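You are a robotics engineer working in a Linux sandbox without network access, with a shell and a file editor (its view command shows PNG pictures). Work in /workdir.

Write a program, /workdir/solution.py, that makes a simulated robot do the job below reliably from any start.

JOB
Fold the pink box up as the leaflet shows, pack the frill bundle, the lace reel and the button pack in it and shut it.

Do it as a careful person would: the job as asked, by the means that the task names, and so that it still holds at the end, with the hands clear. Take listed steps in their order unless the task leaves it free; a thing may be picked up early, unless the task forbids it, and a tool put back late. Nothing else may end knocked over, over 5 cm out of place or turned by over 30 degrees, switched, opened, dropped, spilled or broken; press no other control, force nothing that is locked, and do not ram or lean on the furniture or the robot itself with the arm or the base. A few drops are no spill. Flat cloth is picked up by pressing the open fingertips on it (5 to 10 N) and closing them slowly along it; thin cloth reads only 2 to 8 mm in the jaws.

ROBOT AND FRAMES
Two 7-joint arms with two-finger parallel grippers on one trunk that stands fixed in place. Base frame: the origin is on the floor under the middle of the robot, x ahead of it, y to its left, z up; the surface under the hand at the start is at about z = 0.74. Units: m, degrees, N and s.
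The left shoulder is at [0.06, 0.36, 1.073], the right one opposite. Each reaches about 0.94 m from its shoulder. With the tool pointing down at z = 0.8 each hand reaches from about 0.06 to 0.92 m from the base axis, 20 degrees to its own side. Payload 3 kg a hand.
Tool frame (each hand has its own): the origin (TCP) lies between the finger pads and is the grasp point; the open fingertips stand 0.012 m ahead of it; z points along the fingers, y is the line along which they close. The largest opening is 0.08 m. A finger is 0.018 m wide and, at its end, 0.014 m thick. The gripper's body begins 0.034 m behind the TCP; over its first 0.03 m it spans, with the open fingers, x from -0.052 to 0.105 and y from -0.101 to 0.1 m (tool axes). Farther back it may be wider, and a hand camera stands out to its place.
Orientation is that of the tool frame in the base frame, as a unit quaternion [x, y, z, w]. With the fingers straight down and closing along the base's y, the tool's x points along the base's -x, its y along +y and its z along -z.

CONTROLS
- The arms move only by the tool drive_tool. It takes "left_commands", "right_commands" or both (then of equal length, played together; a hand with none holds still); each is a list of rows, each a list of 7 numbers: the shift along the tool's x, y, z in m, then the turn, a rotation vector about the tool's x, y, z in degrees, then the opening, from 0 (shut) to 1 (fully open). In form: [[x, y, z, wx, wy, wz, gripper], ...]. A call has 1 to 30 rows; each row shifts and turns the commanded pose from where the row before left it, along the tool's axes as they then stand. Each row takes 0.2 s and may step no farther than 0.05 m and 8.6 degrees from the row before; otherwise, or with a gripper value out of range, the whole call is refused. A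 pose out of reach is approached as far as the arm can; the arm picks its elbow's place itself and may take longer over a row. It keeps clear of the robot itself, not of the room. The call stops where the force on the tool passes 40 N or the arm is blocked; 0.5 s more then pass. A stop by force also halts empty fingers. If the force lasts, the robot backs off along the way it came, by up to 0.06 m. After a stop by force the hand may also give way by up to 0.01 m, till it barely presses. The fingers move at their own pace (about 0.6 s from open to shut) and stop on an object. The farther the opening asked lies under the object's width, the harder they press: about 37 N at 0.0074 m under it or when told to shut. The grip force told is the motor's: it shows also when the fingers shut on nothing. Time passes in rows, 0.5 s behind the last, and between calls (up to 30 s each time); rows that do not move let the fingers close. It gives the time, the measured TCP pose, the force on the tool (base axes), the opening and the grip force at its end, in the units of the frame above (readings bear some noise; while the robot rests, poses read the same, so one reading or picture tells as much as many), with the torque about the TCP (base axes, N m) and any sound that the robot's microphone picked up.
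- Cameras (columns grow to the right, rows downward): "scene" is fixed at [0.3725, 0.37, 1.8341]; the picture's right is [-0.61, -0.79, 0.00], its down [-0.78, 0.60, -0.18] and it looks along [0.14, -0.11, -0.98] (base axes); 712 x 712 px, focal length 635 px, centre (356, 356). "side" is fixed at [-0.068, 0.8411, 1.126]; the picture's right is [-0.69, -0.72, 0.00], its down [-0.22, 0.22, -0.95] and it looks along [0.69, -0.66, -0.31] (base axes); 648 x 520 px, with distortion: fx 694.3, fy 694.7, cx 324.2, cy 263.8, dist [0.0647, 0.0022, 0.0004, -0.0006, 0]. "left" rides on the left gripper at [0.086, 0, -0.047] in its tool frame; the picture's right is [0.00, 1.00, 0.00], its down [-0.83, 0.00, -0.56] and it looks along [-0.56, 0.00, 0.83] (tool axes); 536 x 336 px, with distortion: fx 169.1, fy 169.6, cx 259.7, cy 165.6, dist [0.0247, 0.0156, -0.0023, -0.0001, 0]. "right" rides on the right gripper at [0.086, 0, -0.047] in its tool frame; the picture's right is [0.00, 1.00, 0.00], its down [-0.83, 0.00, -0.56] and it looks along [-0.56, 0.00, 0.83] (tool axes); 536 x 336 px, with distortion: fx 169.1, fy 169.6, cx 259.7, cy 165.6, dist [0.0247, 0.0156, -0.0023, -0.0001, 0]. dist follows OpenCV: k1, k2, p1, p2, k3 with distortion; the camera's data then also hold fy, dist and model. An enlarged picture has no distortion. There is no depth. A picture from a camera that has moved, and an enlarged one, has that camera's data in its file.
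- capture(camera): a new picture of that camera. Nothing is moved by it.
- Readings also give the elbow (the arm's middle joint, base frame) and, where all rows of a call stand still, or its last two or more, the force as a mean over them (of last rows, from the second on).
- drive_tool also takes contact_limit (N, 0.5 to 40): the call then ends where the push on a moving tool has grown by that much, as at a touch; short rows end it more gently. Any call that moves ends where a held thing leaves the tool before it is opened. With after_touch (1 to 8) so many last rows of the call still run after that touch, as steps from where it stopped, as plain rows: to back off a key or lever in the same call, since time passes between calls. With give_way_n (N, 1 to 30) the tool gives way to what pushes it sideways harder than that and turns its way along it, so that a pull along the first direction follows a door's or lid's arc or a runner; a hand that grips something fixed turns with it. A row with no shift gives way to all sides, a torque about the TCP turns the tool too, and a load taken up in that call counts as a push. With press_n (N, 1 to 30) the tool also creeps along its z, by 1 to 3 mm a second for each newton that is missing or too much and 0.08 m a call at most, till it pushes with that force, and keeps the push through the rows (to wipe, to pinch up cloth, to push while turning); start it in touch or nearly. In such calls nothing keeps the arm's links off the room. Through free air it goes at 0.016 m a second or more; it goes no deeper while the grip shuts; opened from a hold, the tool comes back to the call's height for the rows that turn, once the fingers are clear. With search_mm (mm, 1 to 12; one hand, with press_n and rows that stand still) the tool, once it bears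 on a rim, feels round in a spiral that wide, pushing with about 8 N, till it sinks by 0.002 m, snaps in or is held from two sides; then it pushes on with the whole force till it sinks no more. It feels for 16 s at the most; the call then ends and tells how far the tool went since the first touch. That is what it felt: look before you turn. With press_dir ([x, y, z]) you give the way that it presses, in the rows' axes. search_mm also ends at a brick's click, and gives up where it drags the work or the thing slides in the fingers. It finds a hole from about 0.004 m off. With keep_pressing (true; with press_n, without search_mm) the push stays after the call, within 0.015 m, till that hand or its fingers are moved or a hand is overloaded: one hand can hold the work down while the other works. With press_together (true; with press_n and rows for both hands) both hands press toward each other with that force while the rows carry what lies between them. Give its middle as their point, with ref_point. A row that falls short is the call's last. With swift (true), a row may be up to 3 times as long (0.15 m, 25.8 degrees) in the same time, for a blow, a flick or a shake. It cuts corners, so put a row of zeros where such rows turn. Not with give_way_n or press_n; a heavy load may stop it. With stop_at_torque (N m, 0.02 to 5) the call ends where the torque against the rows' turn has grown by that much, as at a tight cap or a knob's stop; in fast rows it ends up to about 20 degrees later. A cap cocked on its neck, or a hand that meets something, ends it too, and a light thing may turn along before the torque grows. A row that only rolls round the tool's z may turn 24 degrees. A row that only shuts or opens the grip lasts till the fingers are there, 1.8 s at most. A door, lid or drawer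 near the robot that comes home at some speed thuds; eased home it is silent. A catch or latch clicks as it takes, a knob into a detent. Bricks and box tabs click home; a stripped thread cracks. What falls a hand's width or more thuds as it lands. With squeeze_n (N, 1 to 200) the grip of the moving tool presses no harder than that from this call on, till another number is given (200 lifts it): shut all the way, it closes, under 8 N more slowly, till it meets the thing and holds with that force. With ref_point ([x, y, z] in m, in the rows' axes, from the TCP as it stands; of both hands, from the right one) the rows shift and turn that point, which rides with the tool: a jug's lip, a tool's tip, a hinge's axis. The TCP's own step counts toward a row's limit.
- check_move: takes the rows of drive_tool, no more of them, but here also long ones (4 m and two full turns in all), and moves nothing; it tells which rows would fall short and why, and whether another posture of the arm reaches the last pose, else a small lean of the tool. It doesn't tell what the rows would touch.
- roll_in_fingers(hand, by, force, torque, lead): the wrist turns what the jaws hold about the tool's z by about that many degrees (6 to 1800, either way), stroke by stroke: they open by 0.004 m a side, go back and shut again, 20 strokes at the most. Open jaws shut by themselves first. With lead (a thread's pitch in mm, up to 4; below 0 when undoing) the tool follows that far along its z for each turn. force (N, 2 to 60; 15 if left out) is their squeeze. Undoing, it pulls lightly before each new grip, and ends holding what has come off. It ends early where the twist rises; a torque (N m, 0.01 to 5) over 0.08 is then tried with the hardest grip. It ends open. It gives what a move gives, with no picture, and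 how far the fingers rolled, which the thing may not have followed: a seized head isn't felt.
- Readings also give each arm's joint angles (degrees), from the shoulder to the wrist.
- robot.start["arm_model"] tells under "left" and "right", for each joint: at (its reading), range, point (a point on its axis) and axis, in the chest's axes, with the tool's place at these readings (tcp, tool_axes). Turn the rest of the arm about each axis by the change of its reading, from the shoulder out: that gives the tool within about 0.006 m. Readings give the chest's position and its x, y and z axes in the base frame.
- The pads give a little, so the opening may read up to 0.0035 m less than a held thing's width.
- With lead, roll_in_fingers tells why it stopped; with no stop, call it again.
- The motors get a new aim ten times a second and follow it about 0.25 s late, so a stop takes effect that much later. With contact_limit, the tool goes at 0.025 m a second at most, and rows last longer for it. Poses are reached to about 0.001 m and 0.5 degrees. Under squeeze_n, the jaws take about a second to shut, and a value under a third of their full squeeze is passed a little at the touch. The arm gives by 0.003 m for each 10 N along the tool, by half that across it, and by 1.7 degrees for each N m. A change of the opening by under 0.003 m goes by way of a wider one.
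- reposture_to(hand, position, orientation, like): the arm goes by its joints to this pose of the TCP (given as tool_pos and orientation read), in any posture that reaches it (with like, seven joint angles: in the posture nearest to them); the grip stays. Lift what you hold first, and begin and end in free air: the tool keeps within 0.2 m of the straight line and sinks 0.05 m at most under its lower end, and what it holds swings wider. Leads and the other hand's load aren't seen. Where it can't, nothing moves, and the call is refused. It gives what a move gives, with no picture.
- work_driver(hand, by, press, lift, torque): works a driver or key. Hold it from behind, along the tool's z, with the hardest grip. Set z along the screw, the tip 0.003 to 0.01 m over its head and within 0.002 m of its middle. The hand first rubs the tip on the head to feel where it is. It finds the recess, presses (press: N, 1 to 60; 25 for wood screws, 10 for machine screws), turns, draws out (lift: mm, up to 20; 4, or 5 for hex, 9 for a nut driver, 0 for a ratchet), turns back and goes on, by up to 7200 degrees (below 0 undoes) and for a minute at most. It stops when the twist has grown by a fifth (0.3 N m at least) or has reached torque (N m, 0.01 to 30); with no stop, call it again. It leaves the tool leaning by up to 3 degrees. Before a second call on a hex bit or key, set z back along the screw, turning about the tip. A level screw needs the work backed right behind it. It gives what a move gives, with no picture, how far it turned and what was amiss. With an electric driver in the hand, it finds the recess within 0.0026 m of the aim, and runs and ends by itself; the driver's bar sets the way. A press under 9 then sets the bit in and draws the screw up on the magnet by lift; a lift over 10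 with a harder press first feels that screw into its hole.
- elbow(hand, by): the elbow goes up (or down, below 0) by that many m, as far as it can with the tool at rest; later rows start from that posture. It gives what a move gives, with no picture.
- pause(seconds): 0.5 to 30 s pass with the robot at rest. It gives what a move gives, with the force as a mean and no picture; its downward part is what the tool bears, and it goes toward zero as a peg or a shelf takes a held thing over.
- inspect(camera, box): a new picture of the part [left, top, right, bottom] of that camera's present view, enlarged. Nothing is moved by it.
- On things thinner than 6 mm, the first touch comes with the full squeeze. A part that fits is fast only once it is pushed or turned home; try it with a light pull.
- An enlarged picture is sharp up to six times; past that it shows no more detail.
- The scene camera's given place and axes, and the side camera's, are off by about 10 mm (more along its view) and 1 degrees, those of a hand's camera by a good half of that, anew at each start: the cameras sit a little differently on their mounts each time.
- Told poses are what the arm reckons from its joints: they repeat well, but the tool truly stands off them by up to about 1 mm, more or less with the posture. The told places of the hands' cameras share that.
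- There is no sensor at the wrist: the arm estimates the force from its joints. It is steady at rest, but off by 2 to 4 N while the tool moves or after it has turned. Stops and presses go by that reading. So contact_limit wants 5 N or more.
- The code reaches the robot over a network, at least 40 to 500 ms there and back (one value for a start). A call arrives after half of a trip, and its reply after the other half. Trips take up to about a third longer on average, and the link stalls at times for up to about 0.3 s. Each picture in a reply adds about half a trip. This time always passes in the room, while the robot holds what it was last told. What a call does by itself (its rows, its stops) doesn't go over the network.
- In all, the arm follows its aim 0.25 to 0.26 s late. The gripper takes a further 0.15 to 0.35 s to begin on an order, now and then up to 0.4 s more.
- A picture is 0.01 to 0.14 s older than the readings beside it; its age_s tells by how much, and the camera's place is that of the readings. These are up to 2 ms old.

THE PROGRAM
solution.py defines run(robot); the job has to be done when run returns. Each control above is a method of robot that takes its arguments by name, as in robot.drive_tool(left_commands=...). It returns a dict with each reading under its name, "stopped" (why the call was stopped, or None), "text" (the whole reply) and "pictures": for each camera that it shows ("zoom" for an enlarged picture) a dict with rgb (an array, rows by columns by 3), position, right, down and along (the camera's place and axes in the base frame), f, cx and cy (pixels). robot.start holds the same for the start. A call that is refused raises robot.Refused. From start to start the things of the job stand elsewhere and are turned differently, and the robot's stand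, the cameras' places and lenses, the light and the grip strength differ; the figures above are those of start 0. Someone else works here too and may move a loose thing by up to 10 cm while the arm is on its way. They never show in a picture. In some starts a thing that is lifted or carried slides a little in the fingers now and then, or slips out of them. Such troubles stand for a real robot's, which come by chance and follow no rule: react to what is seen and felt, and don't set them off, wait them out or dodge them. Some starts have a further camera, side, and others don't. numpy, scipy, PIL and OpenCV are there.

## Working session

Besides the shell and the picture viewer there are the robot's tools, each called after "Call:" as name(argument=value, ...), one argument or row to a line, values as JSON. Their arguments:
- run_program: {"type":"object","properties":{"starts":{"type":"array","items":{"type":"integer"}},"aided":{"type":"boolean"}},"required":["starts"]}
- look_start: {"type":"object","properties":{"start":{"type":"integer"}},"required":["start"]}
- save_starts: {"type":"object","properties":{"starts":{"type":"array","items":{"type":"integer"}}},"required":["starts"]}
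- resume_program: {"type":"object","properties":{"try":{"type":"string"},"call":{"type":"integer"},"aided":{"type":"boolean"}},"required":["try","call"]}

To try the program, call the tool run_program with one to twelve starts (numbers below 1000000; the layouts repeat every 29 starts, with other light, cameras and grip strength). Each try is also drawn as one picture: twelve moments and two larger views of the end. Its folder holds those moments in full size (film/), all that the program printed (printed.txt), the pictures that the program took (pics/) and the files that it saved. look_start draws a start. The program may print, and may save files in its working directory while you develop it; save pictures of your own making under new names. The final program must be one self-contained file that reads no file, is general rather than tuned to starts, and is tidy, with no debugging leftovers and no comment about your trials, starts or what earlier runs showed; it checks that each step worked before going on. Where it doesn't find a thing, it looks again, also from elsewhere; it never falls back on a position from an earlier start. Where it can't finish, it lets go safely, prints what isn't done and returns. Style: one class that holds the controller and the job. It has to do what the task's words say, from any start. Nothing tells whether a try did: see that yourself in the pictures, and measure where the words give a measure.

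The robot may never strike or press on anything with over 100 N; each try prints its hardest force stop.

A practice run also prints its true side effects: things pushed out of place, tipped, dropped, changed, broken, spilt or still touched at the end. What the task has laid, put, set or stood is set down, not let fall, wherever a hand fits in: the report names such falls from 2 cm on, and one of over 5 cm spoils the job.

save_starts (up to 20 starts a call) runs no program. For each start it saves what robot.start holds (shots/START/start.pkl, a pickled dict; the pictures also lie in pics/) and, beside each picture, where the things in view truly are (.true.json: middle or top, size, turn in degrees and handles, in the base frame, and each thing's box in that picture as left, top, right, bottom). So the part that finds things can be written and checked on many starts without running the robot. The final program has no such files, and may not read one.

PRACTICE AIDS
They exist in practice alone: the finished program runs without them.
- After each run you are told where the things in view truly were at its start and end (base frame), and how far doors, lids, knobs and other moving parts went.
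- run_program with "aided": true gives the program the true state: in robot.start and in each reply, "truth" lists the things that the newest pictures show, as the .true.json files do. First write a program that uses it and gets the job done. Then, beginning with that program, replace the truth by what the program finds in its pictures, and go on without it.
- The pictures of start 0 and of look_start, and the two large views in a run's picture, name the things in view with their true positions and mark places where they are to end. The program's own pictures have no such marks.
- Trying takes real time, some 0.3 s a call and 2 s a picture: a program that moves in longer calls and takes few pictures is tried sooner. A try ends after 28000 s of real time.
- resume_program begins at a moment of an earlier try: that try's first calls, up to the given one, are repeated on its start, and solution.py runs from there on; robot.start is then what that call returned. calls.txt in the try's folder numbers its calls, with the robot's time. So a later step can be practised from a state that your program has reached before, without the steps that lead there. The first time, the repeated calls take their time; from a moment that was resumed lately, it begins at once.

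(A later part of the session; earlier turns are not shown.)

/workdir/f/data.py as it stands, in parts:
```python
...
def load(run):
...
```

Call:
run_program(
  starts=[69,70,72,74,77,79,80],
  aided=true,
)

```text
start 69: the program ran to its end; ended at 1015 s after 428 calls; force stops 0; side effects: none; picture: runs/107_start69/film.png
truly, at the start (base frame, m): pink box middle [0.634, 0.146, 0.741], turned 168.0 degrees; frill bundle middle [0.491, 0.358, 0.75], turned 25.0 degrees; pink box inside top [0.634, 0.145, 0.743], turned 168.0 degrees; lace reel middle [0.527, -0.444, 0.75], turned -95.0 degrees; button pack middle [0.677, -0.449, 0.75], turned 93.0 degrees; pink box right side middle [0.509, 0.173, 0.741], turned to 0.0 degrees (shut 90.0, open 0.0); pink box right front ear middle [0.531, 0.278, 0.741], turned to -0.0 degrees (shut 90.0, open 0.0); pink box front wall middle [0.657, 0.252, 0.741], turned to -0.0 degrees (shut 90.0, open 0.0); pink box wall top middle [0.663, 0.281, 0.741], turned to -0.0 degrees (shut 90.0, open 0.0); pink box inner wall middle [0.669, 0.31, 0.741], turned to -0.0 degrees (shut 90.0, open 0.0); pink box right back ear middle [0.487, 0.068, 0.741], turned to 0.0 degrees (shut 90.0, open 0.0); pink box back wall middle [0.612, 0.04, 0.741], turned to -0.0 degrees (shut 90.0, open 0.0); pink box left side middle [0.76, 0.12, 0.741], turned to 0.0 degrees (shut 90.0, open 0.0); pink box left front ear middle [0.782, 0.225, 0.741], turned to -0.0 degrees (shut 90.0, open 0.0); pink box lid flap middle [0.57, -0.157, 0.741], turned to 0.0 degrees (shut 90.0, open 0.0); pink box left back ear middle [0.737, 0.014, 0.741], turned to 0.0 degrees (shut 90.0, open 0.0)
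truly, at the end (base frame, m): pink box middle [0.515, 0.034, 0.741], turned -179.0 degrees; frill bundle middle [0.545, 0.053, 0.753], turned -178.0 degrees; pink box inside top [0.515, 0.032, 0.743], turned -179.0 degrees; lace reel middle [0.551, -0.01, 0.753], turned 175.0 degrees; button pack middle [0.465, 0.0, 0.753], turned -89.0 degrees; pink box wall top middle [0.514, 0.113, 0.795], turned to 81.4 degrees (shut 90.0, open 0.0); pink box front wall middle [0.514, 0.116, 0.768], turned to 89.5 degrees (shut 90.0, open 0.0); pink box inner wall middle [0.514, 0.109, 0.769], turned to 97.7 degrees (shut 90.0, open 0.0); pink box lid flap middle [0.514, 0.104, 0.77], turned to 86.7 degrees (shut 90.0, open 0.0); pink box left front ear middle [0.586, 0.113, 0.768], turned to 89.6 degrees (shut 90.0, open 0.0); pink box right front ear middle [0.441, 0.112, 0.768], turned to 89.6 degrees (shut 90.0, open 0.0); pink box lid middle [0.515, 0.027, 0.793], turned to 93.1 degrees (shut 90.0, open 0.0); pink box left lid wing middle [0.613, 0.031, 0.773], turned to 88.2 degrees (shut 90.0, open 0.0); pink box right lid wing middle [0.417, 0.029, 0.773], turned to 88.0 degrees (shut 90.0, open 0.0); pink box left side middle [0.617, 0.035, 0.768], turned to 89.7 degrees (shut 90.0, open 0.0); pink box right side middle [0.413, 0.033, 0.768], turned to 89.4 degrees (shut 90.0, open 0.0)
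truly, parts that move: pink box right side turns from 90 (shut) to 0 (open) degrees: 0 at the start, -2.4 to 146 on the way, 89.4 at the end; pink box right front ear turns from 90 (shut) to 0 (open) degrees: -0 at the start, -22.6 to 142.8 on the way, 89.6 at the end; pink box front wall turns from 90 (shut) to 0 (open) degrees: -0 at the start, -0 to 90.5 on the way, 89.5 at the end; pink box wall top turns from 90 (shut) to 0 (open) degrees: -0 at the start, -0 to 98.3 on the way, 81.4 at the end; pink box inner wall turns from 90 (shut) to 0 (open) degrees: -0 at the start, -0 to 108 on the way, 97.7 at the end; pink box right back ear turns from 90 (shut) to 0 (open) degrees: 0 at the start, -22.8 to 142.5 on the way, 89.5 at the end; pink box back wall turns from 90 (shut) to 0 (open) degrees: -0 at the start, -1.9 to 90.5 on the way, 87.6 at the end; pink box left side turns from 90 (shut) to 0 (open) degrees: 0 at the start, 0 to 145.7 on the way, 89.7 at the end
0; 1; 2; 3; 4; 5; 6; 7; 8; 9; 10; 11; 12; 13; 14; 15; 16; 17; 18; 19; 20; t 1013.4 calls 428 90 eNb=90 |-0,0 y-0 t0

start 70: the program ran to its end; ended at 1019 s after 526 calls; force stops 0; side effects: box flap is still touched; picture: runs/107_start70/film.png
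truly, at the start (base frame, m): pink box middle [0.527, 0.117, 0.741], turned -179.0 degrees; frill bundle middle [0.369, 0.333, 0.75], turned -104.0 degrees; pink box inside top [0.527, 0.115, 0.743], turned -179.0 degrees; lace reel middle [0.513, -0.315, 0.75], turned 19.0 degrees; button pack middle [0.411, -0.267, 0.75], turned -13.0 degrees; pink box inner wall middle [0.524, 0.284, 0.741], turned to -0.0 degrees (shut 90.0, open 0.0); pink box wall top middle [0.524, 0.255, 0.741], turned to -0.0 degrees (shut 90.0, open 0.0); pink box left front ear middle [0.653, 0.227, 0.741], turned to -0.0 degrees (shut 90.0, open 0.0); pink box front wall middle [0.525, 0.225, 0.741], turned to -0.0 degrees (shut 90.0, open 0.0); pink box left lid wing middle [0.649, -0.095, 0.741], turned to 0.0 degrees (shut 90.0, open 0.0); pink box lid flap middle [0.533, -0.193, 0.741], turned to 0.0 degrees (shut 90.0, open 0.0); pink box left side middle [0.655, 0.119, 0.741], turned to 0.0 degrees (shut 90.0, open 0.0); pink box right front ear middle [0.397, 0.222, 0.741], turned to -0.0 degrees (shut 90.0, open 0.0); box leaflet middle [0.803, 0.022, 0.873], turned -88.0 degrees; pink box lid middle [0.531, -0.094, 0.741], turned to 0.0 degrees (shut 90.0, open 0.0); yellow t-shirt middle [0.722, -0.444, 0.748], its own corners (two of the hem, then the upper outer ends) [[0.788, -0.323, 0.742], [0.781, -0.324, 0.756], [0.859, -0.424, 0.749], [0.868, -0.435, 0.75]], the middle of its top edge [0.626, -0.346, 0.763], 32% lying open
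truly, at the end (base frame, m): pink box middle [0.479, 0.049, 0.741], turned -180.0 degrees; frill bundle middle [0.512, 0.062, 0.753], turned 4.0 degrees; pink box inside top [0.479, 0.047, 0.743], turned -180.0 degrees; lace reel middle [0.514, 0.002, 0.753], turned -68.0 degrees; button pack middle [0.428, 0.012, 0.753], turned -90.0 degrees; pink box lid flap middle [0.48, -0.052, 0.945], turned to 61.4 degrees (shut 90.0, open 0.0); pink box lid middle [0.48, -0.07, 0.857], turned to 40.9 degrees (shut 90.0, open 0.0); pink box left lid wing middle [0.577, -0.049, 0.861], turned to 88.0 degrees (shut 90.0, open 0.0); pink box wall top middle [0.479, 0.128, 0.795], turned to 81.4 degrees (shut 90.0, open 0.0); pink box right lid wing middle [0.381, -0.05, 0.861], turned to 86.7 degrees (shut 90.0, open 0.0); pink box front wall middle [0.479, 0.131, 0.768], turned to 89.5 degrees (shut 90.0, open 0.0); pink box inner wall middle [0.479, 0.124, 0.769], turned to 97.7 degrees (shut 90.0, open 0.0); pink box left front ear middle [0.552, 0.128, 0.769], turned to 89.6 degrees (shut 90.0, open 0.0); pink box right front ear middle [0.406, 0.127, 0.769], turned to 89.6 degrees (shut 90.0, open 0.0); pink box back wall middle [0.48, -0.05, 0.761], turned to 47.9 degrees (shut 90.0, open 0.0); pink box left back ear middle [0.552, -0.031, 0.768], turned to 86.2 degrees (shut 90.0, open 0.0)
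truly, parts that move: pink box inner wall turns from 90 (shut) to 0 (open) degrees: -0 at the start, -0 to 108.4 on the way, 97.7 at the end; pink box wall top turns from 90 (shut) to 0 (open) degrees: -0 at the start, -0 to 97.8 on the way, 81.4 at the end; pink box left front ear turns from 90 (shut) to 0 (open) degrees: -0 at the start, -25.7 to 143.4 on the way, 89.6 at the end; pink box front wall turns from 90 (shut) to 0 (open) degrees: -0 at the start, -0 to 90.3 on the way, 89.5 at the end; pink box left lid wing turns from 90 (shut) to 0 (open) degrees: 0 at the start, -0.1 to 150.1 on the way, 88 at the end; pink box lid flap turns from 90 (shut) to 0 (open) degrees: 0 at the start, 0 to 107.6 on the way, 61.4 at the end; pink box left side turns from 90 (shut) to 0 (open) degrees: 0 at the start, -0.1 to 145.6 on the way, 89 at the end; pink box right front ear turns from 90 (shut) to 0 (open) degrees: -0 at the start, -22.8 to 141.7 on the way, 89.6 at the end
8 ['row 13 (row 13: the arm would meet the other arm; short by 0.007 m and 1.0 degrees)']
12;   look 0.99 e[ 3.2 -1.1 -0.5] wt=67/81 fl=75/61 wF=32/32 wN=-4/0 BAD
13;   look 0.99 e[ 3.3 -1.5 -0.3] wt=67/81 fl=69/61 wF=37/32 wN=30/28 BAD
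14;   look 0.99 e[ 3.2 -0.2 -0.4] wt=67/81 wF=91/88 wN=26/28 BAD
15; 16; 17;   look 0.99 e[ 3.8 -1.1 -0.4] wt=70/81 BAD
  look 1.00 e[ 3.7  0.4 -0.2] wt=71/81 BAD
  look 1.00 e[ 3.3 -0.4 -0.4] wt=72/81 BAD
18;   look 1.00 e[ 3.3 -0.5 -0.4]  BAD
19;   look 1.00 e[ 3.6 -1.9 -0.5]  BAD
  look 0.99 e[ 3.9 -0.6 -0.5]  BAD
20;   STOP 447: F(-1,-74,62) F(1,-3,15) g69.7 L(-10,8,181) F(0,1,3) g50.3 fw=90 wt=81 iw=98 bw=20 lid=58 fl=61 sF=89 wF=88 eFf=90 eFb=82 sN=89 wN=87 eNf=90 eNb=81 |2,-2 y0 t0
    ['right hand out of reach, approached as far as the arm can: row 25 (row 25: the arm would meet the other arm; short by 0.006 m and 2.0 degrees)']
Trying again, as a pose is out of reach.
  strayed 449 left [-1.3 -0.5 -5.5] [ 0.  -0.   0.2]
  settle 1 [1.1 2.6] [1.1 0.9]
  STOP 469: F(0,-74,62) F(0,-4,17) g69.7 L(-10,7,180) F(-1,-2,2) g50.0 bw=25 |1,-0 y0 t0
    ['right hand out of reach, approached as far as the arm can: row 25 (row 25: the arm would meet the other arm; short by 0.008 m and 2.0 degrees)']
Trying again, as a pose is out of reach.
  strayed 471 left [-0.2 -0.4 -6.4] [ 0.1 -0.5  0.5]
  STOP 490: F(0,-74,62) F(0,-2,12) g69.7 L(-10,5,179) F(-1,-1,0) g49.6 bw=29 lid=54 |1,-0 y0 t0
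    ['right hand out of reach, approached as far as the arm can: row 25 (row 25: the arm would meet the other arm; short by 0.008 m and 2.0 degrees)']
Trying again, as a pose is out of reach.
  strayed 492 left [ 0.1 -0.4 -5.4] [-0.3  0.2  0.2]
  look 0.95 e[ 2.8 -0.6 -0.8] fw=113/90 wt=69/81 bw=29/41 
  STOP 511: F(0,-74,62) F(1,-1,15) g70.0 L(-10,7,180) F(-1,-2,1) g49.6 eNb=83 |2,-1 y0 t0
    ['right hand out of reach, approached as far as the arm can: row 25 (row 25: the arm would meet the other arm; short by 0.009 m and 3.0 degrees)']
Trying again, as a pose is out of reach.
  strayed 513 left [-0.4  0.2 -6.5] [-0.1 -0.1  0.1]
  look 0.96 e[ 2.1 -1.1 -0.3] fw=104/90 wt=69/81 bw=31/45 
  STOP 523: F(-1,-73,62) F(0,0,15) g70.0 L(-10,8,179) F(-1,-1,1) g50.0 bw=32 |2,-1 y0 t0
    ['right hand out of reach, approached as far as the arm can: row 18 (row 18: the arm would meet the other arm; short by 0.003 m and 1.0 degrees)']
FAILED a pose is out of reach
  strayed 525 left [-0.5 -0.3 -5.7] [-0.1 -0.1  0.1]
t 1018.7 calls 526 =41 eFb=86 |2,-4 y1 t0

start 72: the program ran to its end; ended at 890 s after 460 calls; force stops 1, the hardest at 40 N; side effects: none; picture: runs/107_start72/film.png
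truly, at the start (base frame, m): pink box middle [0.583, 0.102, 0.741], turned 167.0 degrees; frill bundle middle [0.549, 0.468, 0.75], turned 12.0 degrees; pink box inside top [0.583, 0.1, 0.743], turned 167.0 degrees; lace reel middle [0.625, -0.324, 0.75], turned 126.0 degrees; button pack middle [0.593, -0.42, 0.75], turned -153.0 degrees; pink box lid flap middle [0.515, -0.2, 0.741], turned to 0.0 degrees (shut 90.0, open 0.0); pink box left lid wing middle [0.65, -0.134, 0.741], turned to 0.0 degrees (shut 90.0, open 0.0); pink box lid middle [0.536, -0.104, 0.741], turned to 0.0 degrees (shut 90.0, open 0.0); pink box wall top middle [0.614, 0.236, 0.741], turned to -0.0 degrees (shut 90.0, open 0.0); pink box inner wall middle [0.62, 0.265, 0.741], turned to -0.0 degrees (shut 90.0, open 0.0); pink box front wall middle [0.607, 0.207, 0.741], turned to -0.0 degrees (shut 90.0, open 0.0); pink box left front ear middle [0.732, 0.178, 0.741], turned to -0.0 degrees (shut 90.0, open 0.0); pink box right front ear middle [0.482, 0.235, 0.741], turned to -0.0 degrees (shut 90.0, open 0.0); pink box left back ear middle [0.684, -0.031, 0.741], turned to 0.0 degrees (shut 90.0, open 0.0); pink box right lid wing middle [0.421, -0.082, 0.741], turned to 0.0 degrees (shut 90.0, open 0.0); pink box back wall middle [0.559, -0.004, 0.741], turned to -0.0 degrees (shut 90.0, open 0.0)
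truly, at the end (base frame, m): pink box middle [0.479, 0.034, 0.741], turned -179.0 degrees; frill bundle middle [0.511, 0.054, 0.753], turned -178.0 degrees; pink box inside top [0.479, 0.032, 0.743], turned -179.0 degrees; lace reel middle [0.517, -0.013, 0.753], turned 67.0 degrees; button pack middle [0.431, 0.0, 0.753], turned 91.0 degrees; pink box wall top middle [0.478, 0.113, 0.795], turned to 80.1 degrees (shut 90.0, open 0.0); pink box front wall middle [0.478, 0.116, 0.768], turned to 89.5 degrees (shut 90.0, open 0.0); pink box inner wall middle [0.479, 0.109, 0.77], turned to 99.0 degrees (shut 90.0, open 0.0); pink box lid flap middle [0.479, 0.104, 0.771], turned to 86.9 degrees (shut 90.0, open 0.0); pink box left front ear middle [0.551, 0.113, 0.768], turned to 89.6 degrees (shut 90.0, open 0.0); pink box right front ear middle [0.406, 0.112, 0.768], turned to 89.6 degrees (shut 90.0, open 0.0); pink box lid middle [0.48, 0.027, 0.794], turned to 92.8 degrees (shut 90.0, open 0.0); pink box left lid wing middle [0.577, 0.031, 0.773], turned to 88.8 degrees (shut 90.0, open 0.0); pink box right lid wing middle [0.382, 0.029, 0.773], turned to 88.3 degrees (shut 90.0, open 0.0); pink box left side middle [0.581, 0.035, 0.768], turned to 89.6 degrees (shut 90.0, open 0.0); pink box right side middle [0.378, 0.033, 0.768], turned to 89.4 degrees (shut 90.0, open 0.0)
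truly, parts that move: pink box lid flap turns from 90 (shut) to 0 (open) degrees: 0 at the start, 0 to 106.7 on the way, 86.9 at the end; pink box left lid wing turns from 90 (shut) to 0 (open) degrees: 0 at the start, -0.1 to 151.6 on the way, 88.8 at the end; pink box lid turns from 90 (shut) to 0 (open) degrees: 0 at the start, -0.7 to 92.8 on the way, 92.8 at the end; pink box wall top turns from 90 (shut) to 0 (open) degrees: -0 at the start, -0 to 98.1 on the way, 80.1 at the end; pink box inner wall turns from 90 (shut) to 0 (open) degrees: -0 at the start, -0 to 111 on the way, 99 at the end; pink box front wall turns from 90 (shut) to 0 (open) degrees: -0 at the start, -0 to 90.5 on the way, 89.5 at the end; pink box left front ear turns from 90 (shut) to 0 (open) degrees: -0 at the start, -27.9 to 144.4 on the way, 89.6 at the end; pink box right front ear turns from 90 (shut) to 0 (open) degrees: -0 at the start, -18.8 to 142.4 on the way, 89.6 at the end
0; 1; 2; 3;   STOP 86: F(-72,-24,5) F(3,-1,6) g44.0 L(157,0,11) F(2,1,-1) g43.8 sF=32 |-6,1 y0 t0
    []
Trying again, as stopped in row 6 (left hand): the force on the tool passed its limit at 40 N (the readings are from after the stop); the commanded pose is now the measured one.
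4; 5; 6; 7; 8; 9; 10; 11; 12; 13; 14; 15; 16; 17; 18; 19; 20; t 889.5 calls 460 =90 eNb=90 |0,0 y-0 t0

start 74: the program ran to its end; ended at 1006 s after 472 calls; force stops 0; side effects: none; picture: runs/107_start74/film.png
truly, at the start (base frame, m): pink box middle [0.584, 0.206, 0.741], turned -171.0 degrees; frill bundle middle [0.424, 0.434, 0.75], turned -172.0 degrees; pink box inside top [0.584, 0.204, 0.743], turned -171.0 degrees; lace reel middle [0.445, -0.236, 0.75], turned -70.0 degrees; button pack middle [0.568, -0.343, 0.75], turned 8.0 degrees; pink box lid flap middle [0.631, -0.1, 0.741], turned to 0.0 degrees (shut 90.0, open 0.0); pink box lid middle [0.616, -0.003, 0.741], turned to 0.0 degrees (shut 90.0, open 0.0); pink box right lid wing middle [0.501, -0.024, 0.741], turned to 0.0 degrees (shut 90.0, open 0.0); pink box left lid wing middle [0.733, 0.012, 0.741], turned to 0.0 degrees (shut 90.0, open 0.0); pink box inner wall middle [0.558, 0.371, 0.741], turned to -0.0 degrees (shut 90.0, open 0.0); pink box wall top middle [0.563, 0.342, 0.741], turned to -0.0 degrees (shut 90.0, open 0.0); pink box front wall middle [0.567, 0.313, 0.741], turned to -0.0 degrees (shut 90.0, open 0.0); box leaflet middle [0.904, -0.015, 0.873], turned -96.0 degrees; pink box left front ear middle [0.694, 0.332, 0.741], turned to -0.0 degrees (shut 90.0, open 0.0); pink box back wall middle [0.6, 0.099, 0.741], turned to -0.0 degrees (shut 90.0, open 0.0); pink box right front ear middle [0.441, 0.293, 0.741], turned to -0.0 degrees (shut 90.0, open 0.0)
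truly, at the end (base frame, m): pink box middle [0.478, 0.035, 0.741], turned -180.0 degrees; frill bundle middle [0.511, 0.054, 0.753], turned 3.0 degrees; pink box inside top [0.478, 0.033, 0.743], turned -180.0 degrees; lace reel middle [0.514, -0.008, 0.753], turned -160.0 degrees; button pack middle [0.429, 0.001, 0.753], turned -90.0 degrees; pink box wall top middle [0.478, 0.113, 0.795], turned to 80.7 degrees (shut 90.0, open 0.0); pink box front wall middle [0.478, 0.117, 0.768], turned to 89.5 degrees (shut 90.0, open 0.0); pink box inner wall middle [0.478, 0.11, 0.77], turned to 98.4 degrees (shut 90.0, open 0.0); pink box lid flap middle [0.478, 0.105, 0.77], turned to 86.7 degrees (shut 90.0, open 0.0); pink box left front ear middle [0.55, 0.113, 0.768], turned to 89.6 degrees (shut 90.0, open 0.0); pink box right front ear middle [0.405, 0.113, 0.768], turned to 89.6 degrees (shut 90.0, open 0.0); pink box lid middle [0.478, 0.028, 0.794], turned to 93.1 degrees (shut 90.0, open 0.0); pink box left lid wing middle [0.575, 0.031, 0.773], turned to 89.3 degrees (shut 90.0, open 0.0); pink box right lid wing middle [0.38, 0.031, 0.773], turned to 88.0 degrees (shut 90.0, open 0.0); pink box left side middle [0.58, 0.035, 0.768], turned to 89.5 degrees (shut 90.0, open 0.0); pink box right side middle [0.376, 0.035, 0.768], turned to 89.4 degrees (shut 90.0, open 0.0)
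truly, parts that move: pink box lid flap turns from 90 (shut) to 0 (open) degrees: 0 at the start, 0 to 107.2 on the way, 86.7 at the end; pink box lid turns from 90 (shut) to 0 (open) degrees: 0 at the start, -0.7 to 93.1 on the way, 93.1 at the end; pink box right lid wing turns from 90 (shut) to 0 (open) degrees: 0 at the start, -0.2 to 147.2 on the way, 88 at the end; pink box left lid wing turns from 90 (shut) to 0 (open) degrees: 0 at the start, 0 to 152.1 on the way, 89.3 at the end; pink box inner wall turns from 90 (shut) to 0 (open) degrees: -0 at the start, -0 to 110 on the way, 98.4 at the end; pink box wall top turns from 90 (shut) to 0 (open) degrees: -0 at the start, -0 to 98.2 on the way, 80.7 at the end; pink box front wall turns from 90 (shut) to 0 (open) degrees: -0 at the start, -0 to 90.5 on the way, 89.5 at the end; pink box left front ear turns from 90 (shut) to 0 (open) degrees: -0 at the start, -25.6 to 141.9 on the way, 89.6 at the end
0; 1;   frill z122 e[ 0.7  5.9 -5.1]
2; 3; 4; 5; 6; 7; 8; 9; 10; 11; 12; 13; 14; 15; 16; 17;   frill z121 e[ 1.5  5.8 -4. ]
18; 19;   STOP 409: F(-278,-22,190) F(0,0,0) g79.7 L(396,99,41) F(0,1,-1) g6.6 fw=90 wt=81 iw=98 bw=36 lid=8 fl=62 sF=90 wF=90 eFf=90 eFb=86 sN=89 wN=86 eNf=90 eNb=84 |0,-1 y-0 t0
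    []
Trying again, as stopped in row 3 (right hand): the held thing left the tool; the commanded pose is now the measured one.
Nothing was put back, as the button pack slipped from the fingers.
20; t 1005.3 calls 472 =90 eNb=90 |0,1 y-0 t0

start 77: the program ran to its end; ended at 895 s after 437 calls; force stops 0; side effects: none; picture: runs/107_start77/film.png
truly, at the start (base frame, m): pink box middle [0.558, 0.111, 0.741], turned -160.0 degrees; frill bundle middle [0.58, 0.538, 0.75], turned 65.0 degrees; pink box inside top [0.559, 0.109, 0.743], turned -160.0 degrees; lace reel middle [0.603, -0.418, 0.75], turned -146.0 degrees; button pack middle [0.489, -0.382, 0.75], turned -95.0 degrees; pink box left front ear middle [0.642, 0.256, 0.741], turned to -0.0 degrees (shut 90.0, open 0.0); pink box front wall middle [0.521, 0.213, 0.741], turned to -0.0 degrees (shut 90.0, open 0.0); pink box left side middle [0.679, 0.155, 0.741], turned to 0.0 degrees (shut 90.0, open 0.0); pink box wall top middle [0.511, 0.241, 0.741], turned to -0.0 degrees (shut 90.0, open 0.0); pink box inner wall middle [0.501, 0.268, 0.741], turned to -0.0 degrees (shut 90.0, open 0.0); pink box left back ear middle [0.715, 0.054, 0.741], turned to 0.0 degrees (shut 90.0, open 0.0); pink box back wall middle [0.595, 0.009, 0.741], turned to -0.0 degrees (shut 90.0, open 0.0); pink box right front ear middle [0.401, 0.168, 0.741], turned to -0.0 degrees (shut 90.0, open 0.0); pink box right side middle [0.438, 0.067, 0.741], turned to 0.0 degrees (shut 90.0, open 0.0); pink box right lid wing middle [0.521, -0.131, 0.741], turned to 0.0 degrees (shut 90.0, open 0.0); pink box lid flap middle [0.664, -0.18, 0.741], turned to 0.0 degrees (shut 90.0, open 0.0)
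truly, at the end (base frame, m): pink box middle [0.479, 0.034, 0.741], turned -179.0 degrees; frill bundle middle [0.51, 0.054, 0.753], turned -179.0 degrees; pink box inside top [0.479, 0.032, 0.743], turned -179.0 degrees; lace reel middle [0.516, -0.008, 0.753], turned 125.0 degrees; button pack middle [0.43, 0.002, 0.753], turned 91.0 degrees; pink box wall top middle [0.478, 0.113, 0.795], turned to 81.0 degrees (shut 90.0, open 0.0); pink box front wall middle [0.478, 0.116, 0.768], turned to 89.5 degrees (shut 90.0, open 0.0); pink box inner wall middle [0.478, 0.109, 0.769], turned to 98.1 degrees (shut 90.0, open 0.0); pink box lid flap middle [0.478, 0.104, 0.771], turned to 86.8 degrees (shut 90.0, open 0.0); pink box right front ear middle [0.405, 0.112, 0.768], turned to 89.6 degrees (shut 90.0, open 0.0); pink box left front ear middle [0.55, 0.113, 0.768], turned to 89.6 degrees (shut 90.0, open 0.0); pink box lid middle [0.479, 0.027, 0.794], turned to 93.0 degrees (shut 90.0, open 0.0); pink box right lid wing middle [0.381, 0.029, 0.773], turned to 89.0 degrees (shut 90.0, open 0.0); pink box left lid wing middle [0.576, 0.031, 0.773], turned to 89.5 degrees (shut 90.0, open 0.0); pink box right side middle [0.377, 0.033, 0.768], turned to 89.4 degrees (shut 90.0, open 0.0); pink box left side middle [0.58, 0.035, 0.768], turned to 89.5 degrees (shut 90.0, open 0.0)
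truly, parts that move: pink box left front ear turns from 90 (shut) to 0 (open) degrees: -0 at the start, -27.5 to 143.9 on the way, 89.6 at the end; pink box front wall turns from 90 (shut) to 0 (open) degrees: -0 at the start, -0 to 90.5 on the way, 89.5 at the end; pink box left side turns from 90 (shut) to 0 (open) degrees: 0 at the start, -0.1 to 146.2 on the way, 89.5 at the end; pink box wall top turns from 90 (shut) to 0 (open) degrees: -0 at the start, -0 to 98.2 on the way, 81 at the end; pink box inner wall turns from 90 (shut) to 0 (open) degrees: -0 at the start, -0 to 108.3 on the way, 98.1 at the end; pink box left back ear turns from 90 (shut) to 0 (open) degrees: 0 at the start, -27.5 to 142.9 on the way, 89.5 at the end; pink box back wall turns from 90 (shut) to 0 (open) degrees: -0 at the start, -2.4 to 90.5 on the way, 87.6 at the end; pink box right front ear turns from 90 (shut) to 0 (open) degrees: -0 at the start, -23.2 to 143.7 on the way, 89.6 at the end
0; 1; 2;   settle 1 [0.7 3.2] [0.6 0.6]
3; 4; 5; 6; 7; 8; 9; 10; 11; 12; 13; 14; 15; 16; 17; 18; 19; 20; t 894.8 calls 437 90 eNb=90 |-1,1 y-0 t0

start 79: the program ran to its end; ended at 1155 s after 566 calls; force stops 0; side effects: none; picture: runs/107_start79/film.png
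truly, at the start (base frame, m): pink box middle [0.508, 0.06, 0.741], turned -173.0 degrees; frill bundle middle [0.563, 0.357, 0.75], turned 154.0 degrees; pink box inside top [0.508, 0.058, 0.743], turned -173.0 degrees; lace reel middle [0.699, -0.279, 0.75], turned -126.0 degrees; button pack middle [0.554, -0.369, 0.75], turned 131.0 degrees; pink box lid flap middle [0.548, -0.248, 0.741], turned to 0.0 degrees (shut 90.0, open 0.0); pink box lid middle [0.535, -0.15, 0.741], turned to 0.0 degrees (shut 90.0, open 0.0); pink box right lid wing middle [0.419, -0.168, 0.741], turned to 0.0 degrees (shut 90.0, open 0.0); pink box left lid wing middle [0.652, -0.138, 0.741], turned to 0.0 degrees (shut 90.0, open 0.0); pink box back wall middle [0.522, -0.048, 0.741], turned to -0.0 degrees (shut 90.0, open 0.0); pink box right back ear middle [0.395, -0.064, 0.741], turned to 0.0 degrees (shut 90.0, open 0.0); pink box wall top middle [0.49, 0.197, 0.741], turned to -0.0 degrees (shut 90.0, open 0.0); pink box inner wall middle [0.486, 0.226, 0.741], turned to -0.0 degrees (shut 90.0, open 0.0); pink box left front ear middle [0.621, 0.183, 0.741], turned to -0.0 degrees (shut 90.0, open 0.0); pink box front wall middle [0.494, 0.167, 0.741], turned to -0.0 degrees (shut 90.0, open 0.0); pink box left back ear middle [0.649, -0.03, 0.741], turned to 0.0 degrees (shut 90.0, open 0.0)
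truly, at the end (base frame, m): pink box middle [0.48, 0.053, 0.741], turned -180.0 degrees; frill bundle middle [0.508, 0.072, 0.753], turned 0.0 degrees; pink box inside top [0.48, 0.052, 0.743], turned -180.0 degrees; lace reel middle [0.506, 0.008, 0.753], turned 141.0 degrees; button pack middle [0.43, 0.03, 0.753], turned 91.0 degrees; pink box lid flap middle [0.481, -0.127, 0.923], turned to 38.0 degrees (shut 90.0, open 0.0); pink box wall top middle [0.48, 0.132, 0.795], turned to 82.0 degrees (shut 90.0, open 0.0); pink box lid middle [0.481, -0.106, 0.831], turned to 49.3 degrees (shut 90.0, open 0.0); pink box left lid wing middle [0.579, -0.088, 0.841], turned to 86.4 degrees (shut 90.0, open 0.0); pink box front wall middle [0.48, 0.135, 0.768], turned to 89.5 degrees (shut 90.0, open 0.0); pink box inner wall middle [0.48, 0.128, 0.769], turned to 97.2 degrees (shut 90.0, open 0.0); pink box right lid wing middle [0.382, -0.088, 0.841], turned to 85.6 degrees (shut 90.0, open 0.0); pink box left front ear middle [0.553, 0.132, 0.768], turned to 89.6 degrees (shut 90.0, open 0.0); pink box right front ear middle [0.407, 0.131, 0.769], turned to 89.6 degrees (shut 90.0, open 0.0); pink box left back ear middle [0.553, -0.029, 0.768], turned to 82.2 degrees (shut 90.0, open 0.0); pink box back wall middle [0.481, -0.053, 0.75], turned to 19.6 degrees (shut 90.0, open 0.0)
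truly, parts that move: pink box lid flap turns from 90 (shut) to 0 (open) degrees: 0 at the start, 0 to 105.9 on the way, 38 at the end; pink box lid turns from 90 (shut) to 0 (open) degrees: 0 at the start, -0.7 to 90.3 on the way, 49.3 at the end; pink box right lid wing turns from 90 (shut) to 0 (open) degrees: 0 at the start, -0.1 to 149.8 on the way, 85.6 at the end; pink box left lid wing turns from 90 (shut) to 0 (open) degrees: 0 at the start, -0.1 to 152.7 on the way, 86.4 at the end; pink box back wall turns from 90 (shut) to 0 (open) degrees: -0 at the start, -1.9 to 90.5 on the way, 19.6 at the end; pink box right back ear turns from 90 (shut) to 0 (open) degrees: 0 at the start, -23.6 to 141.1 on the way, 81.3 at the end; pink box wall top turns from 90 (shut) to 0 (open) degrees: -0 at the start, -0 to 97.6 on the way, 82 at the end; pink box inner wall turns from 90 (shut) to 0 (open) degrees: -0 at the start, -0 to 110.7 on the way, 97.2 at the end
0; 1;  l? l? l? l? l? l?2; 3; 4; 5; 6; 7; 8; 9; 10; 11; 12; 13; 14; 15; 16; 17; 18; 19; 20;   look 0.93 e[-0.6  1.1  0. ] bw=47/75 lid=61/54 fl=88/29 
Trying again, as the lid did not stay shut.
  look 0.98 e[-0.2  1.   0.1] bw=50/75 fl=88/29 
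  STOP 508: F(0,-75,61) F(4,-6,16) g69.9 L(-11,16,176) F(-1,11,8) g50.8 fw=90 wt=81 iw=98 bw=52 lid=62 fl=50 sF=89 wF=88 eFf=90 eFb=87 sN=89 wN=88 eNf=90 eNb=87 |-1,-0 y0 t2
    ['right hand out of reach, approached as far as the arm can: row 8 (row 8: the arm would meet the other arm; short by 0.004 m and 1.0 degrees)']
Trying again, as a pose is out of reach.
  strayed 510 left [ 0.2 -1.2 -5.1] [-0.2 -0.   0. ]
  strayed 510 right [-1.4  4.4 -7.4] [ 0.7 -0.1  0.6]
  look 0.94 e[ 0.5  0.7 -0.4] fl=88/38 
  STOP 519: F(-1,-76,61) F(2,-8,14) g69.9 L(-12,15,175) F(3,15,16) g51.0 fl=54 |-2,-0 y1 t2
    ['right hand out of reach, approached as far as the arm can: row 7 (row 7: the arm would meet the other arm; short by 0.008 m and 2.0 degrees)']
Trying again, as a pose is out of reach.
  strayed 521 left [-1.  -2.1 -5.8] [0. 0. 0.]
  strayed 521 right [-1.3  4.6 -8.3] [ 0.8 -0.3  0.5]
  look 0.96 e[-0.1  0.2 -0. ] fl=88/38 wF=96/87 
  look 0.95 e[-0.4 -6.3 -0.2] bw=48/38 fl=88/38 BAD
  STOP 541: F(1,-73,56) F(1,-3,-1) g69.9 L(-13,13,179) F(0,8,21) g49.4 bw=38 lid=88 fl=51 |-1,-49 y1 t0
    ['right hand out of reach, approached as far as the arm can: row 9 (row 9: the arm would meet the other arm; short by 0.01 m and 3.0 degrees)']
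Trying again, as a pose is out of reach.
  strayed 543 right [-2.7  2.1 -9.5] [ 0.9 -0.3 -0.1]
  look 0.76 e[  1.5 -24.2   0.2] fw=51/90 wt=95/82 iw=114/97 bw=62/25 lid=30/50 fl=88/38 wF=101/86 BAD
  look 0.75 e[  1.2 -27.6   0.4] fw=45/90 wt=96/82 iw=115/97 bw=64/23 lid=30/49 fl=88/38 wF=99/86 BAD
  STOP 563: F(0,-73,55) F(1,-3,-3) g69.9 L(-10,8,180) F(-1,2,0) g50.5 bw=23 lid=76 fl=60 eFb=82 eNb=81 |1,-28 y-0 t0
    ['right hand out of reach, approached as far as the arm can: row 13 (row 13: the arm would meet the other arm; short by 0.008 m and 2.0 degrees)']
FAILED a pose is out of reach
t 1155.1 calls 566 49 fl=38 |1,-28 y-0 t0

start 80: the program ran to its end; ended at 131 s after 95 calls; force stops 0; side effects: none; picture: runs/107_start80/film.png
truly, at the start (base frame, m): pink box middle [0.518, 0.087, 0.741], turned -173.0 degrees; frill bundle middle [0.516, 0.363, 0.75], turned -89.0 degrees; pink box inside top [0.518, 0.085, 0.743], turned -173.0 degrees; lace reel middle [0.42, -0.374, 0.75], turned -76.0 degrees; button pack middle [0.553, -0.329, 0.75], turned 120.0 degrees; pink box lid flap middle [0.554, -0.221, 0.741], turned to 0.0 degrees (shut 90.0, open 0.0); pink box lid middle [0.542, -0.123, 0.741], turned to 0.0 degrees (shut 90.0, open 0.0); pink box front wall middle [0.505, 0.194, 0.741], turned to -0.0 degrees (shut 90.0, open 0.0); pink box wall top middle [0.501, 0.224, 0.741], turned to -0.0 degrees (shut 90.0, open 0.0); pink box inner wall middle [0.498, 0.253, 0.741], turned to -0.0 degrees (shut 90.0, open 0.0); pink box right lid wing middle [0.426, -0.14, 0.741], turned to 0.0 degrees (shut 90.0, open 0.0); pink box left lid wing middle [0.659, -0.113, 0.741], turned to 0.0 degrees (shut 90.0, open 0.0);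 pink box left front ear middle [0.632, 0.208, 0.741], turned to -0.0 degrees (shut 90.0, open 0.0); pink box right front ear middle [0.378, 0.179, 0.741], turned to -0.0 degrees (shut 90.0, open 0.0); pink box left side middle [0.645, 0.102, 0.741], turned to 0.0 degrees (shut 90.0, open 0.0); pink box right side middle [0.39, 0.072, 0.741], turned to 0.0 degrees (shut 90.0, open 0.0)
truly, at the end (base frame, m): pink box middle [0.518, 0.087, 0.741], turned -173.0 degrees; frill bundle middle [0.516, 0.363, 0.75], turned -89.0 degrees; pink box inside top [0.518, 0.085, 0.743], turned -173.0 degrees; lace reel middle [0.42, -0.374, 0.75], turned -76.0 degrees; button pack middle [0.553, -0.329, 0.75], turned 120.0 degrees; pink box lid flap middle [0.554, -0.221, 0.741], turned to 0.0 degrees (shut 90.0, open 0.0); pink box inner wall middle [0.498, 0.253, 0.741], turned to -0.0 degrees (shut 90.0, open 0.0); pink box wall top middle [0.501, 0.224, 0.741], turned to -0.0 degrees (shut 90.0, open 0.0); pink box front wall middle [0.505, 0.194, 0.741], turned to -0.0 degrees (shut 90.0, open 0.0); pink box lid middle [0.542, -0.123, 0.741], turned to 0.0 degrees (shut 90.0, open 0.0); pink box left front ear middle [0.632, 0.208, 0.741], turned to -0.0 degrees (shut 90.0, open 0.0); pink box right front ear middle [0.378, 0.179, 0.741], turned to -0.0 degrees (shut 90.0, open 0.0); pink box right lid wing middle [0.426, -0.14, 0.741], turned to 0.0 degrees (shut 90.0, open 0.0); pink box left lid wing middle [0.659, -0.113, 0.741], turned to 0.0 degrees (shut 90.0, open 0.0); pink box back wall middle [0.53, -0.021, 0.741], turned to -0.0 degrees (shut 90.0, open 0.0); pink box left side middle [0.645, 0.102, 0.741], turned to 0.0 degrees (shut 90.0, open 0.0)
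truly, parts that move: pink box lid flap turns from 90 (shut) to 0 (open) degrees: 0 at the start, 0 to 0 on the way, 0 at the end; pink box lid turns from 90 (shut) to 0 (open) degrees: 0 at the start, 0 to 0 on the way, 0 at the end; pink box front wall turns from 90 (shut) to 0 (open) degrees: -0 at the start, -0 to -0 on the way, -0 at the end; pink box wall top turns from 90 (shut) to 0 (open) degrees: -0 at the start, -0 to -0 on the way, -0 at the end; pink box inner wall turns from 90 (shut) to 0 (open) degrees: -0 at the start, -0 to -0 on the way, -0 at the end; pink box right lid wing turns from 90 (shut) to 0 (open) degrees: 0 at the start, 0 to 0 on the way, 0 at the end; pink box left lid wing turns from 90 (shut) to 0 (open) degrees: 0 at the start, 0 to 0 on the way, 0 at the end; pink box left front ear turns from 90 (shut) to 0 (open) degrees: -0 at the start, -0 to -0 on the way, -0 at the end
0; Trying again, as the views of the flat box disagree.
Trying again, as the views of the flat box disagree.
Trying again, as the views of the flat box disagree.
Trying again, as the views of the flat box disagree.
FAILED the views of the flat box disagree
t 131.4 calls 95  |-1,-1 y-0 t0
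```

```bash
cd /workdir; head -c 900 runs/107_start70/printed.txt; echo; cd w; cat > lg.py <<'P'
import pickle,sys,glob,numpy as np
r=sorted(glob.glob('/workdir/runs/%s*'%sys.argv[1]))[0]
L=pickle.load(open(r+'/log.pkl','rb')); tags=sys.argv[2].split(','); last=None
for i,e in enumerate(L):
    if e and e['tag'] in tags and 'loose' in e:
        t=e['truth']; t=t['things'] if isinstance(t,dict) else t
        T={x['name']:x.get('now') for x in t}
        s=[T.get('pink box '+n) for n in('back wall','lid','lid flap')]
        print(i,e['tag'],round(e['reading']['t']),'true',s,'prior',np.round(e['box'][6:9]))
P
python3 lg.py 107_start70 fold_back_and_flap,raise_back_wall,pack,shut | head -14;  python3 lg.py 107_start79 fold_back_and_flap,raise_back_wall,pack,shut | head -12
```

```text
0; 1; 2; 3; 4; 5; 6; 7; 8; 9; 10; 11;    248 ['row 13 (row 13: the arm would meet the other arm; short by 0.007 m and 1.0 degrees)']
12;   look 0.99 e[ 3.2 -1.1 -0.5] wt=67/81 fl=75/61 wF=32/32 wN=-4/0 BAD
13;   look 0.99 e[ 3.3 -1.5 -0.3] wt=67/81 fl=69/61 wF=37/32 wN=30/28 BAD
14;   look 0.99 e[ 3.2 -0.2 -0.4] wt=67/81 wF=91/88 wN=26/28 BAD
15; 16; 17;   look 0.99 e[ 3.8 -1.1 -0.4] wt=70/81 BAD
  look 1.00 e[ 3.7  0.4 -0.2] wt=71/81 BAD
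  look 1.00 e[ 3.3 -0.4 -0.4] wt=72/81 BAD
18;   look 1.00 e[ 3.3 -0.5 -0.4]  BAD
19;   look 1.00 e[ 3.6 -1.9 -0.5]  BAD
  look 0.99 e[ 3.9 -0.6 -0.5]  BAD
20;   STOP 447: F(-1,-74,62) F(1,-3,15) g69.7 L(-10,8,181) F(0,1,3) g50.3 fw=90 wt=81 iw=98 bw=20 lid=58 fl=61 sF=89 wF=88 eFf=90 eFb=82 sN=89 wN=87 eNf=90 eNb=81 |2,-2 y0 t0
    ['right hand out of reach, approached as far as the arm can: row 25 (row 25: the arm would meet the other arm; short by 0.
46 fold_back_and_flap 442 true [-0.0, 0.0, 0.1] prior [ 2. -3.  1.]
48 fold_back_and_flap 486 true [2.2, 11.3, 61.7] prior [11.  3. 60.]
58 raise_back_wall 680 true [None, 26.2, 61.1] prior [36.  8. 62.]
60 pack 713 true [None, None, None] prior [22. 27. 59.]
63 pack 730 true [None, None, None] prior [24. 27. 59.]
66 pack 745 true [None, None, None] prior [23. 27. 59.]
71 pack 765 true [20.9, 25.7, None] prior [23. 27. 59.]
74 pack 783 true [None, None, None] prior [23. 27. 59.]
77 pack 800 true [None, None, None] prior [23. 27. 59.]
80 pack 816 true [None, None, None] prior [23. 27. 59.]
82 shut 846 true [None, 25.5, 61.0] prior [24. 27. 59.]
84 shut 871 true [None, 28.5, 61.2] prior [20. 29. 58.]
86 shut 889 true [None, 27.7, 61.2] prior [27. 30. 58.]
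88 shut 914 true [None, 28.9, 61.4] prior [24. 30. 58.]
58 fold_back_and_flap 501 true [0.0, -0.0, 0.1] prior [-1.  1. -0.]
60 fold_back_and_flap 549 true [7.8, 3.1, 61.2] prior [11.  3. 60.]
70 raise_back_wall 755 true [None, 4.6, 60.9] prior [36.  8. 62.]
72 pack 788 true [None, None, None] prior [37.  7. 60.]
75 pack 804 true [38.4, None, None] prior [37.  6. 60.]
78 pack 821 true [None, None, None] prior [38.  6. 60.]
81 pack 839 true [39.1, 4.6, 60.9] prior [38.  5. 60.]
84 pack 858 true [None, None, None] prior [37.  7. 60.]
86 pack 879 true [None, None, None] prior [36.  7. 59.]
89 pack 896 true [37.6, 4.3, None] prior [37.  7. 59.]
92 pack 914 true [None, None, None] prior [35.  8. 59.]
94 shut 944 true [None, 4.3, 60.9] prior [37.  6. 59.]
```

```bash
cd /workdir; ls runs/107_start80/pics | head -12; python3 - <<'P'
import cv2,glob,numpy as np
f=sorted(glob.glob('/workdir/runs/107_start80/pics/*.png'))
f=[x for x in f if 'left' in x or 'right' in x]
print([x.split('/')[-1] for x in f[:14]])
ims=[cv2.imread(x) for x in f[2:12]]
ims=[cv2.resize(i,(402,252)) for i in ims[-8:]]
cv2.imwrite('/workdir/w/v.png',np.vstack([np.hstack(ims[0::2]),np.hstack(ims[1::2])]))
P
```

```text
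000_left.json
000_left.png
000_right.json
000_right.png
000_scene.json
000_scene.png
000_side.json
000_side.png
002_left.json
002_left.png
003_right.json
003_right.png
['000_left.png', '000_right.png', '002_left.png', '003_right.png', '006_left.png', '007_right.png', '010_left.png', '011_right.png', '013_left.png', '014_right.png', '017_left.png', '018_right.png', '024_left.png', '025_right.png']
```

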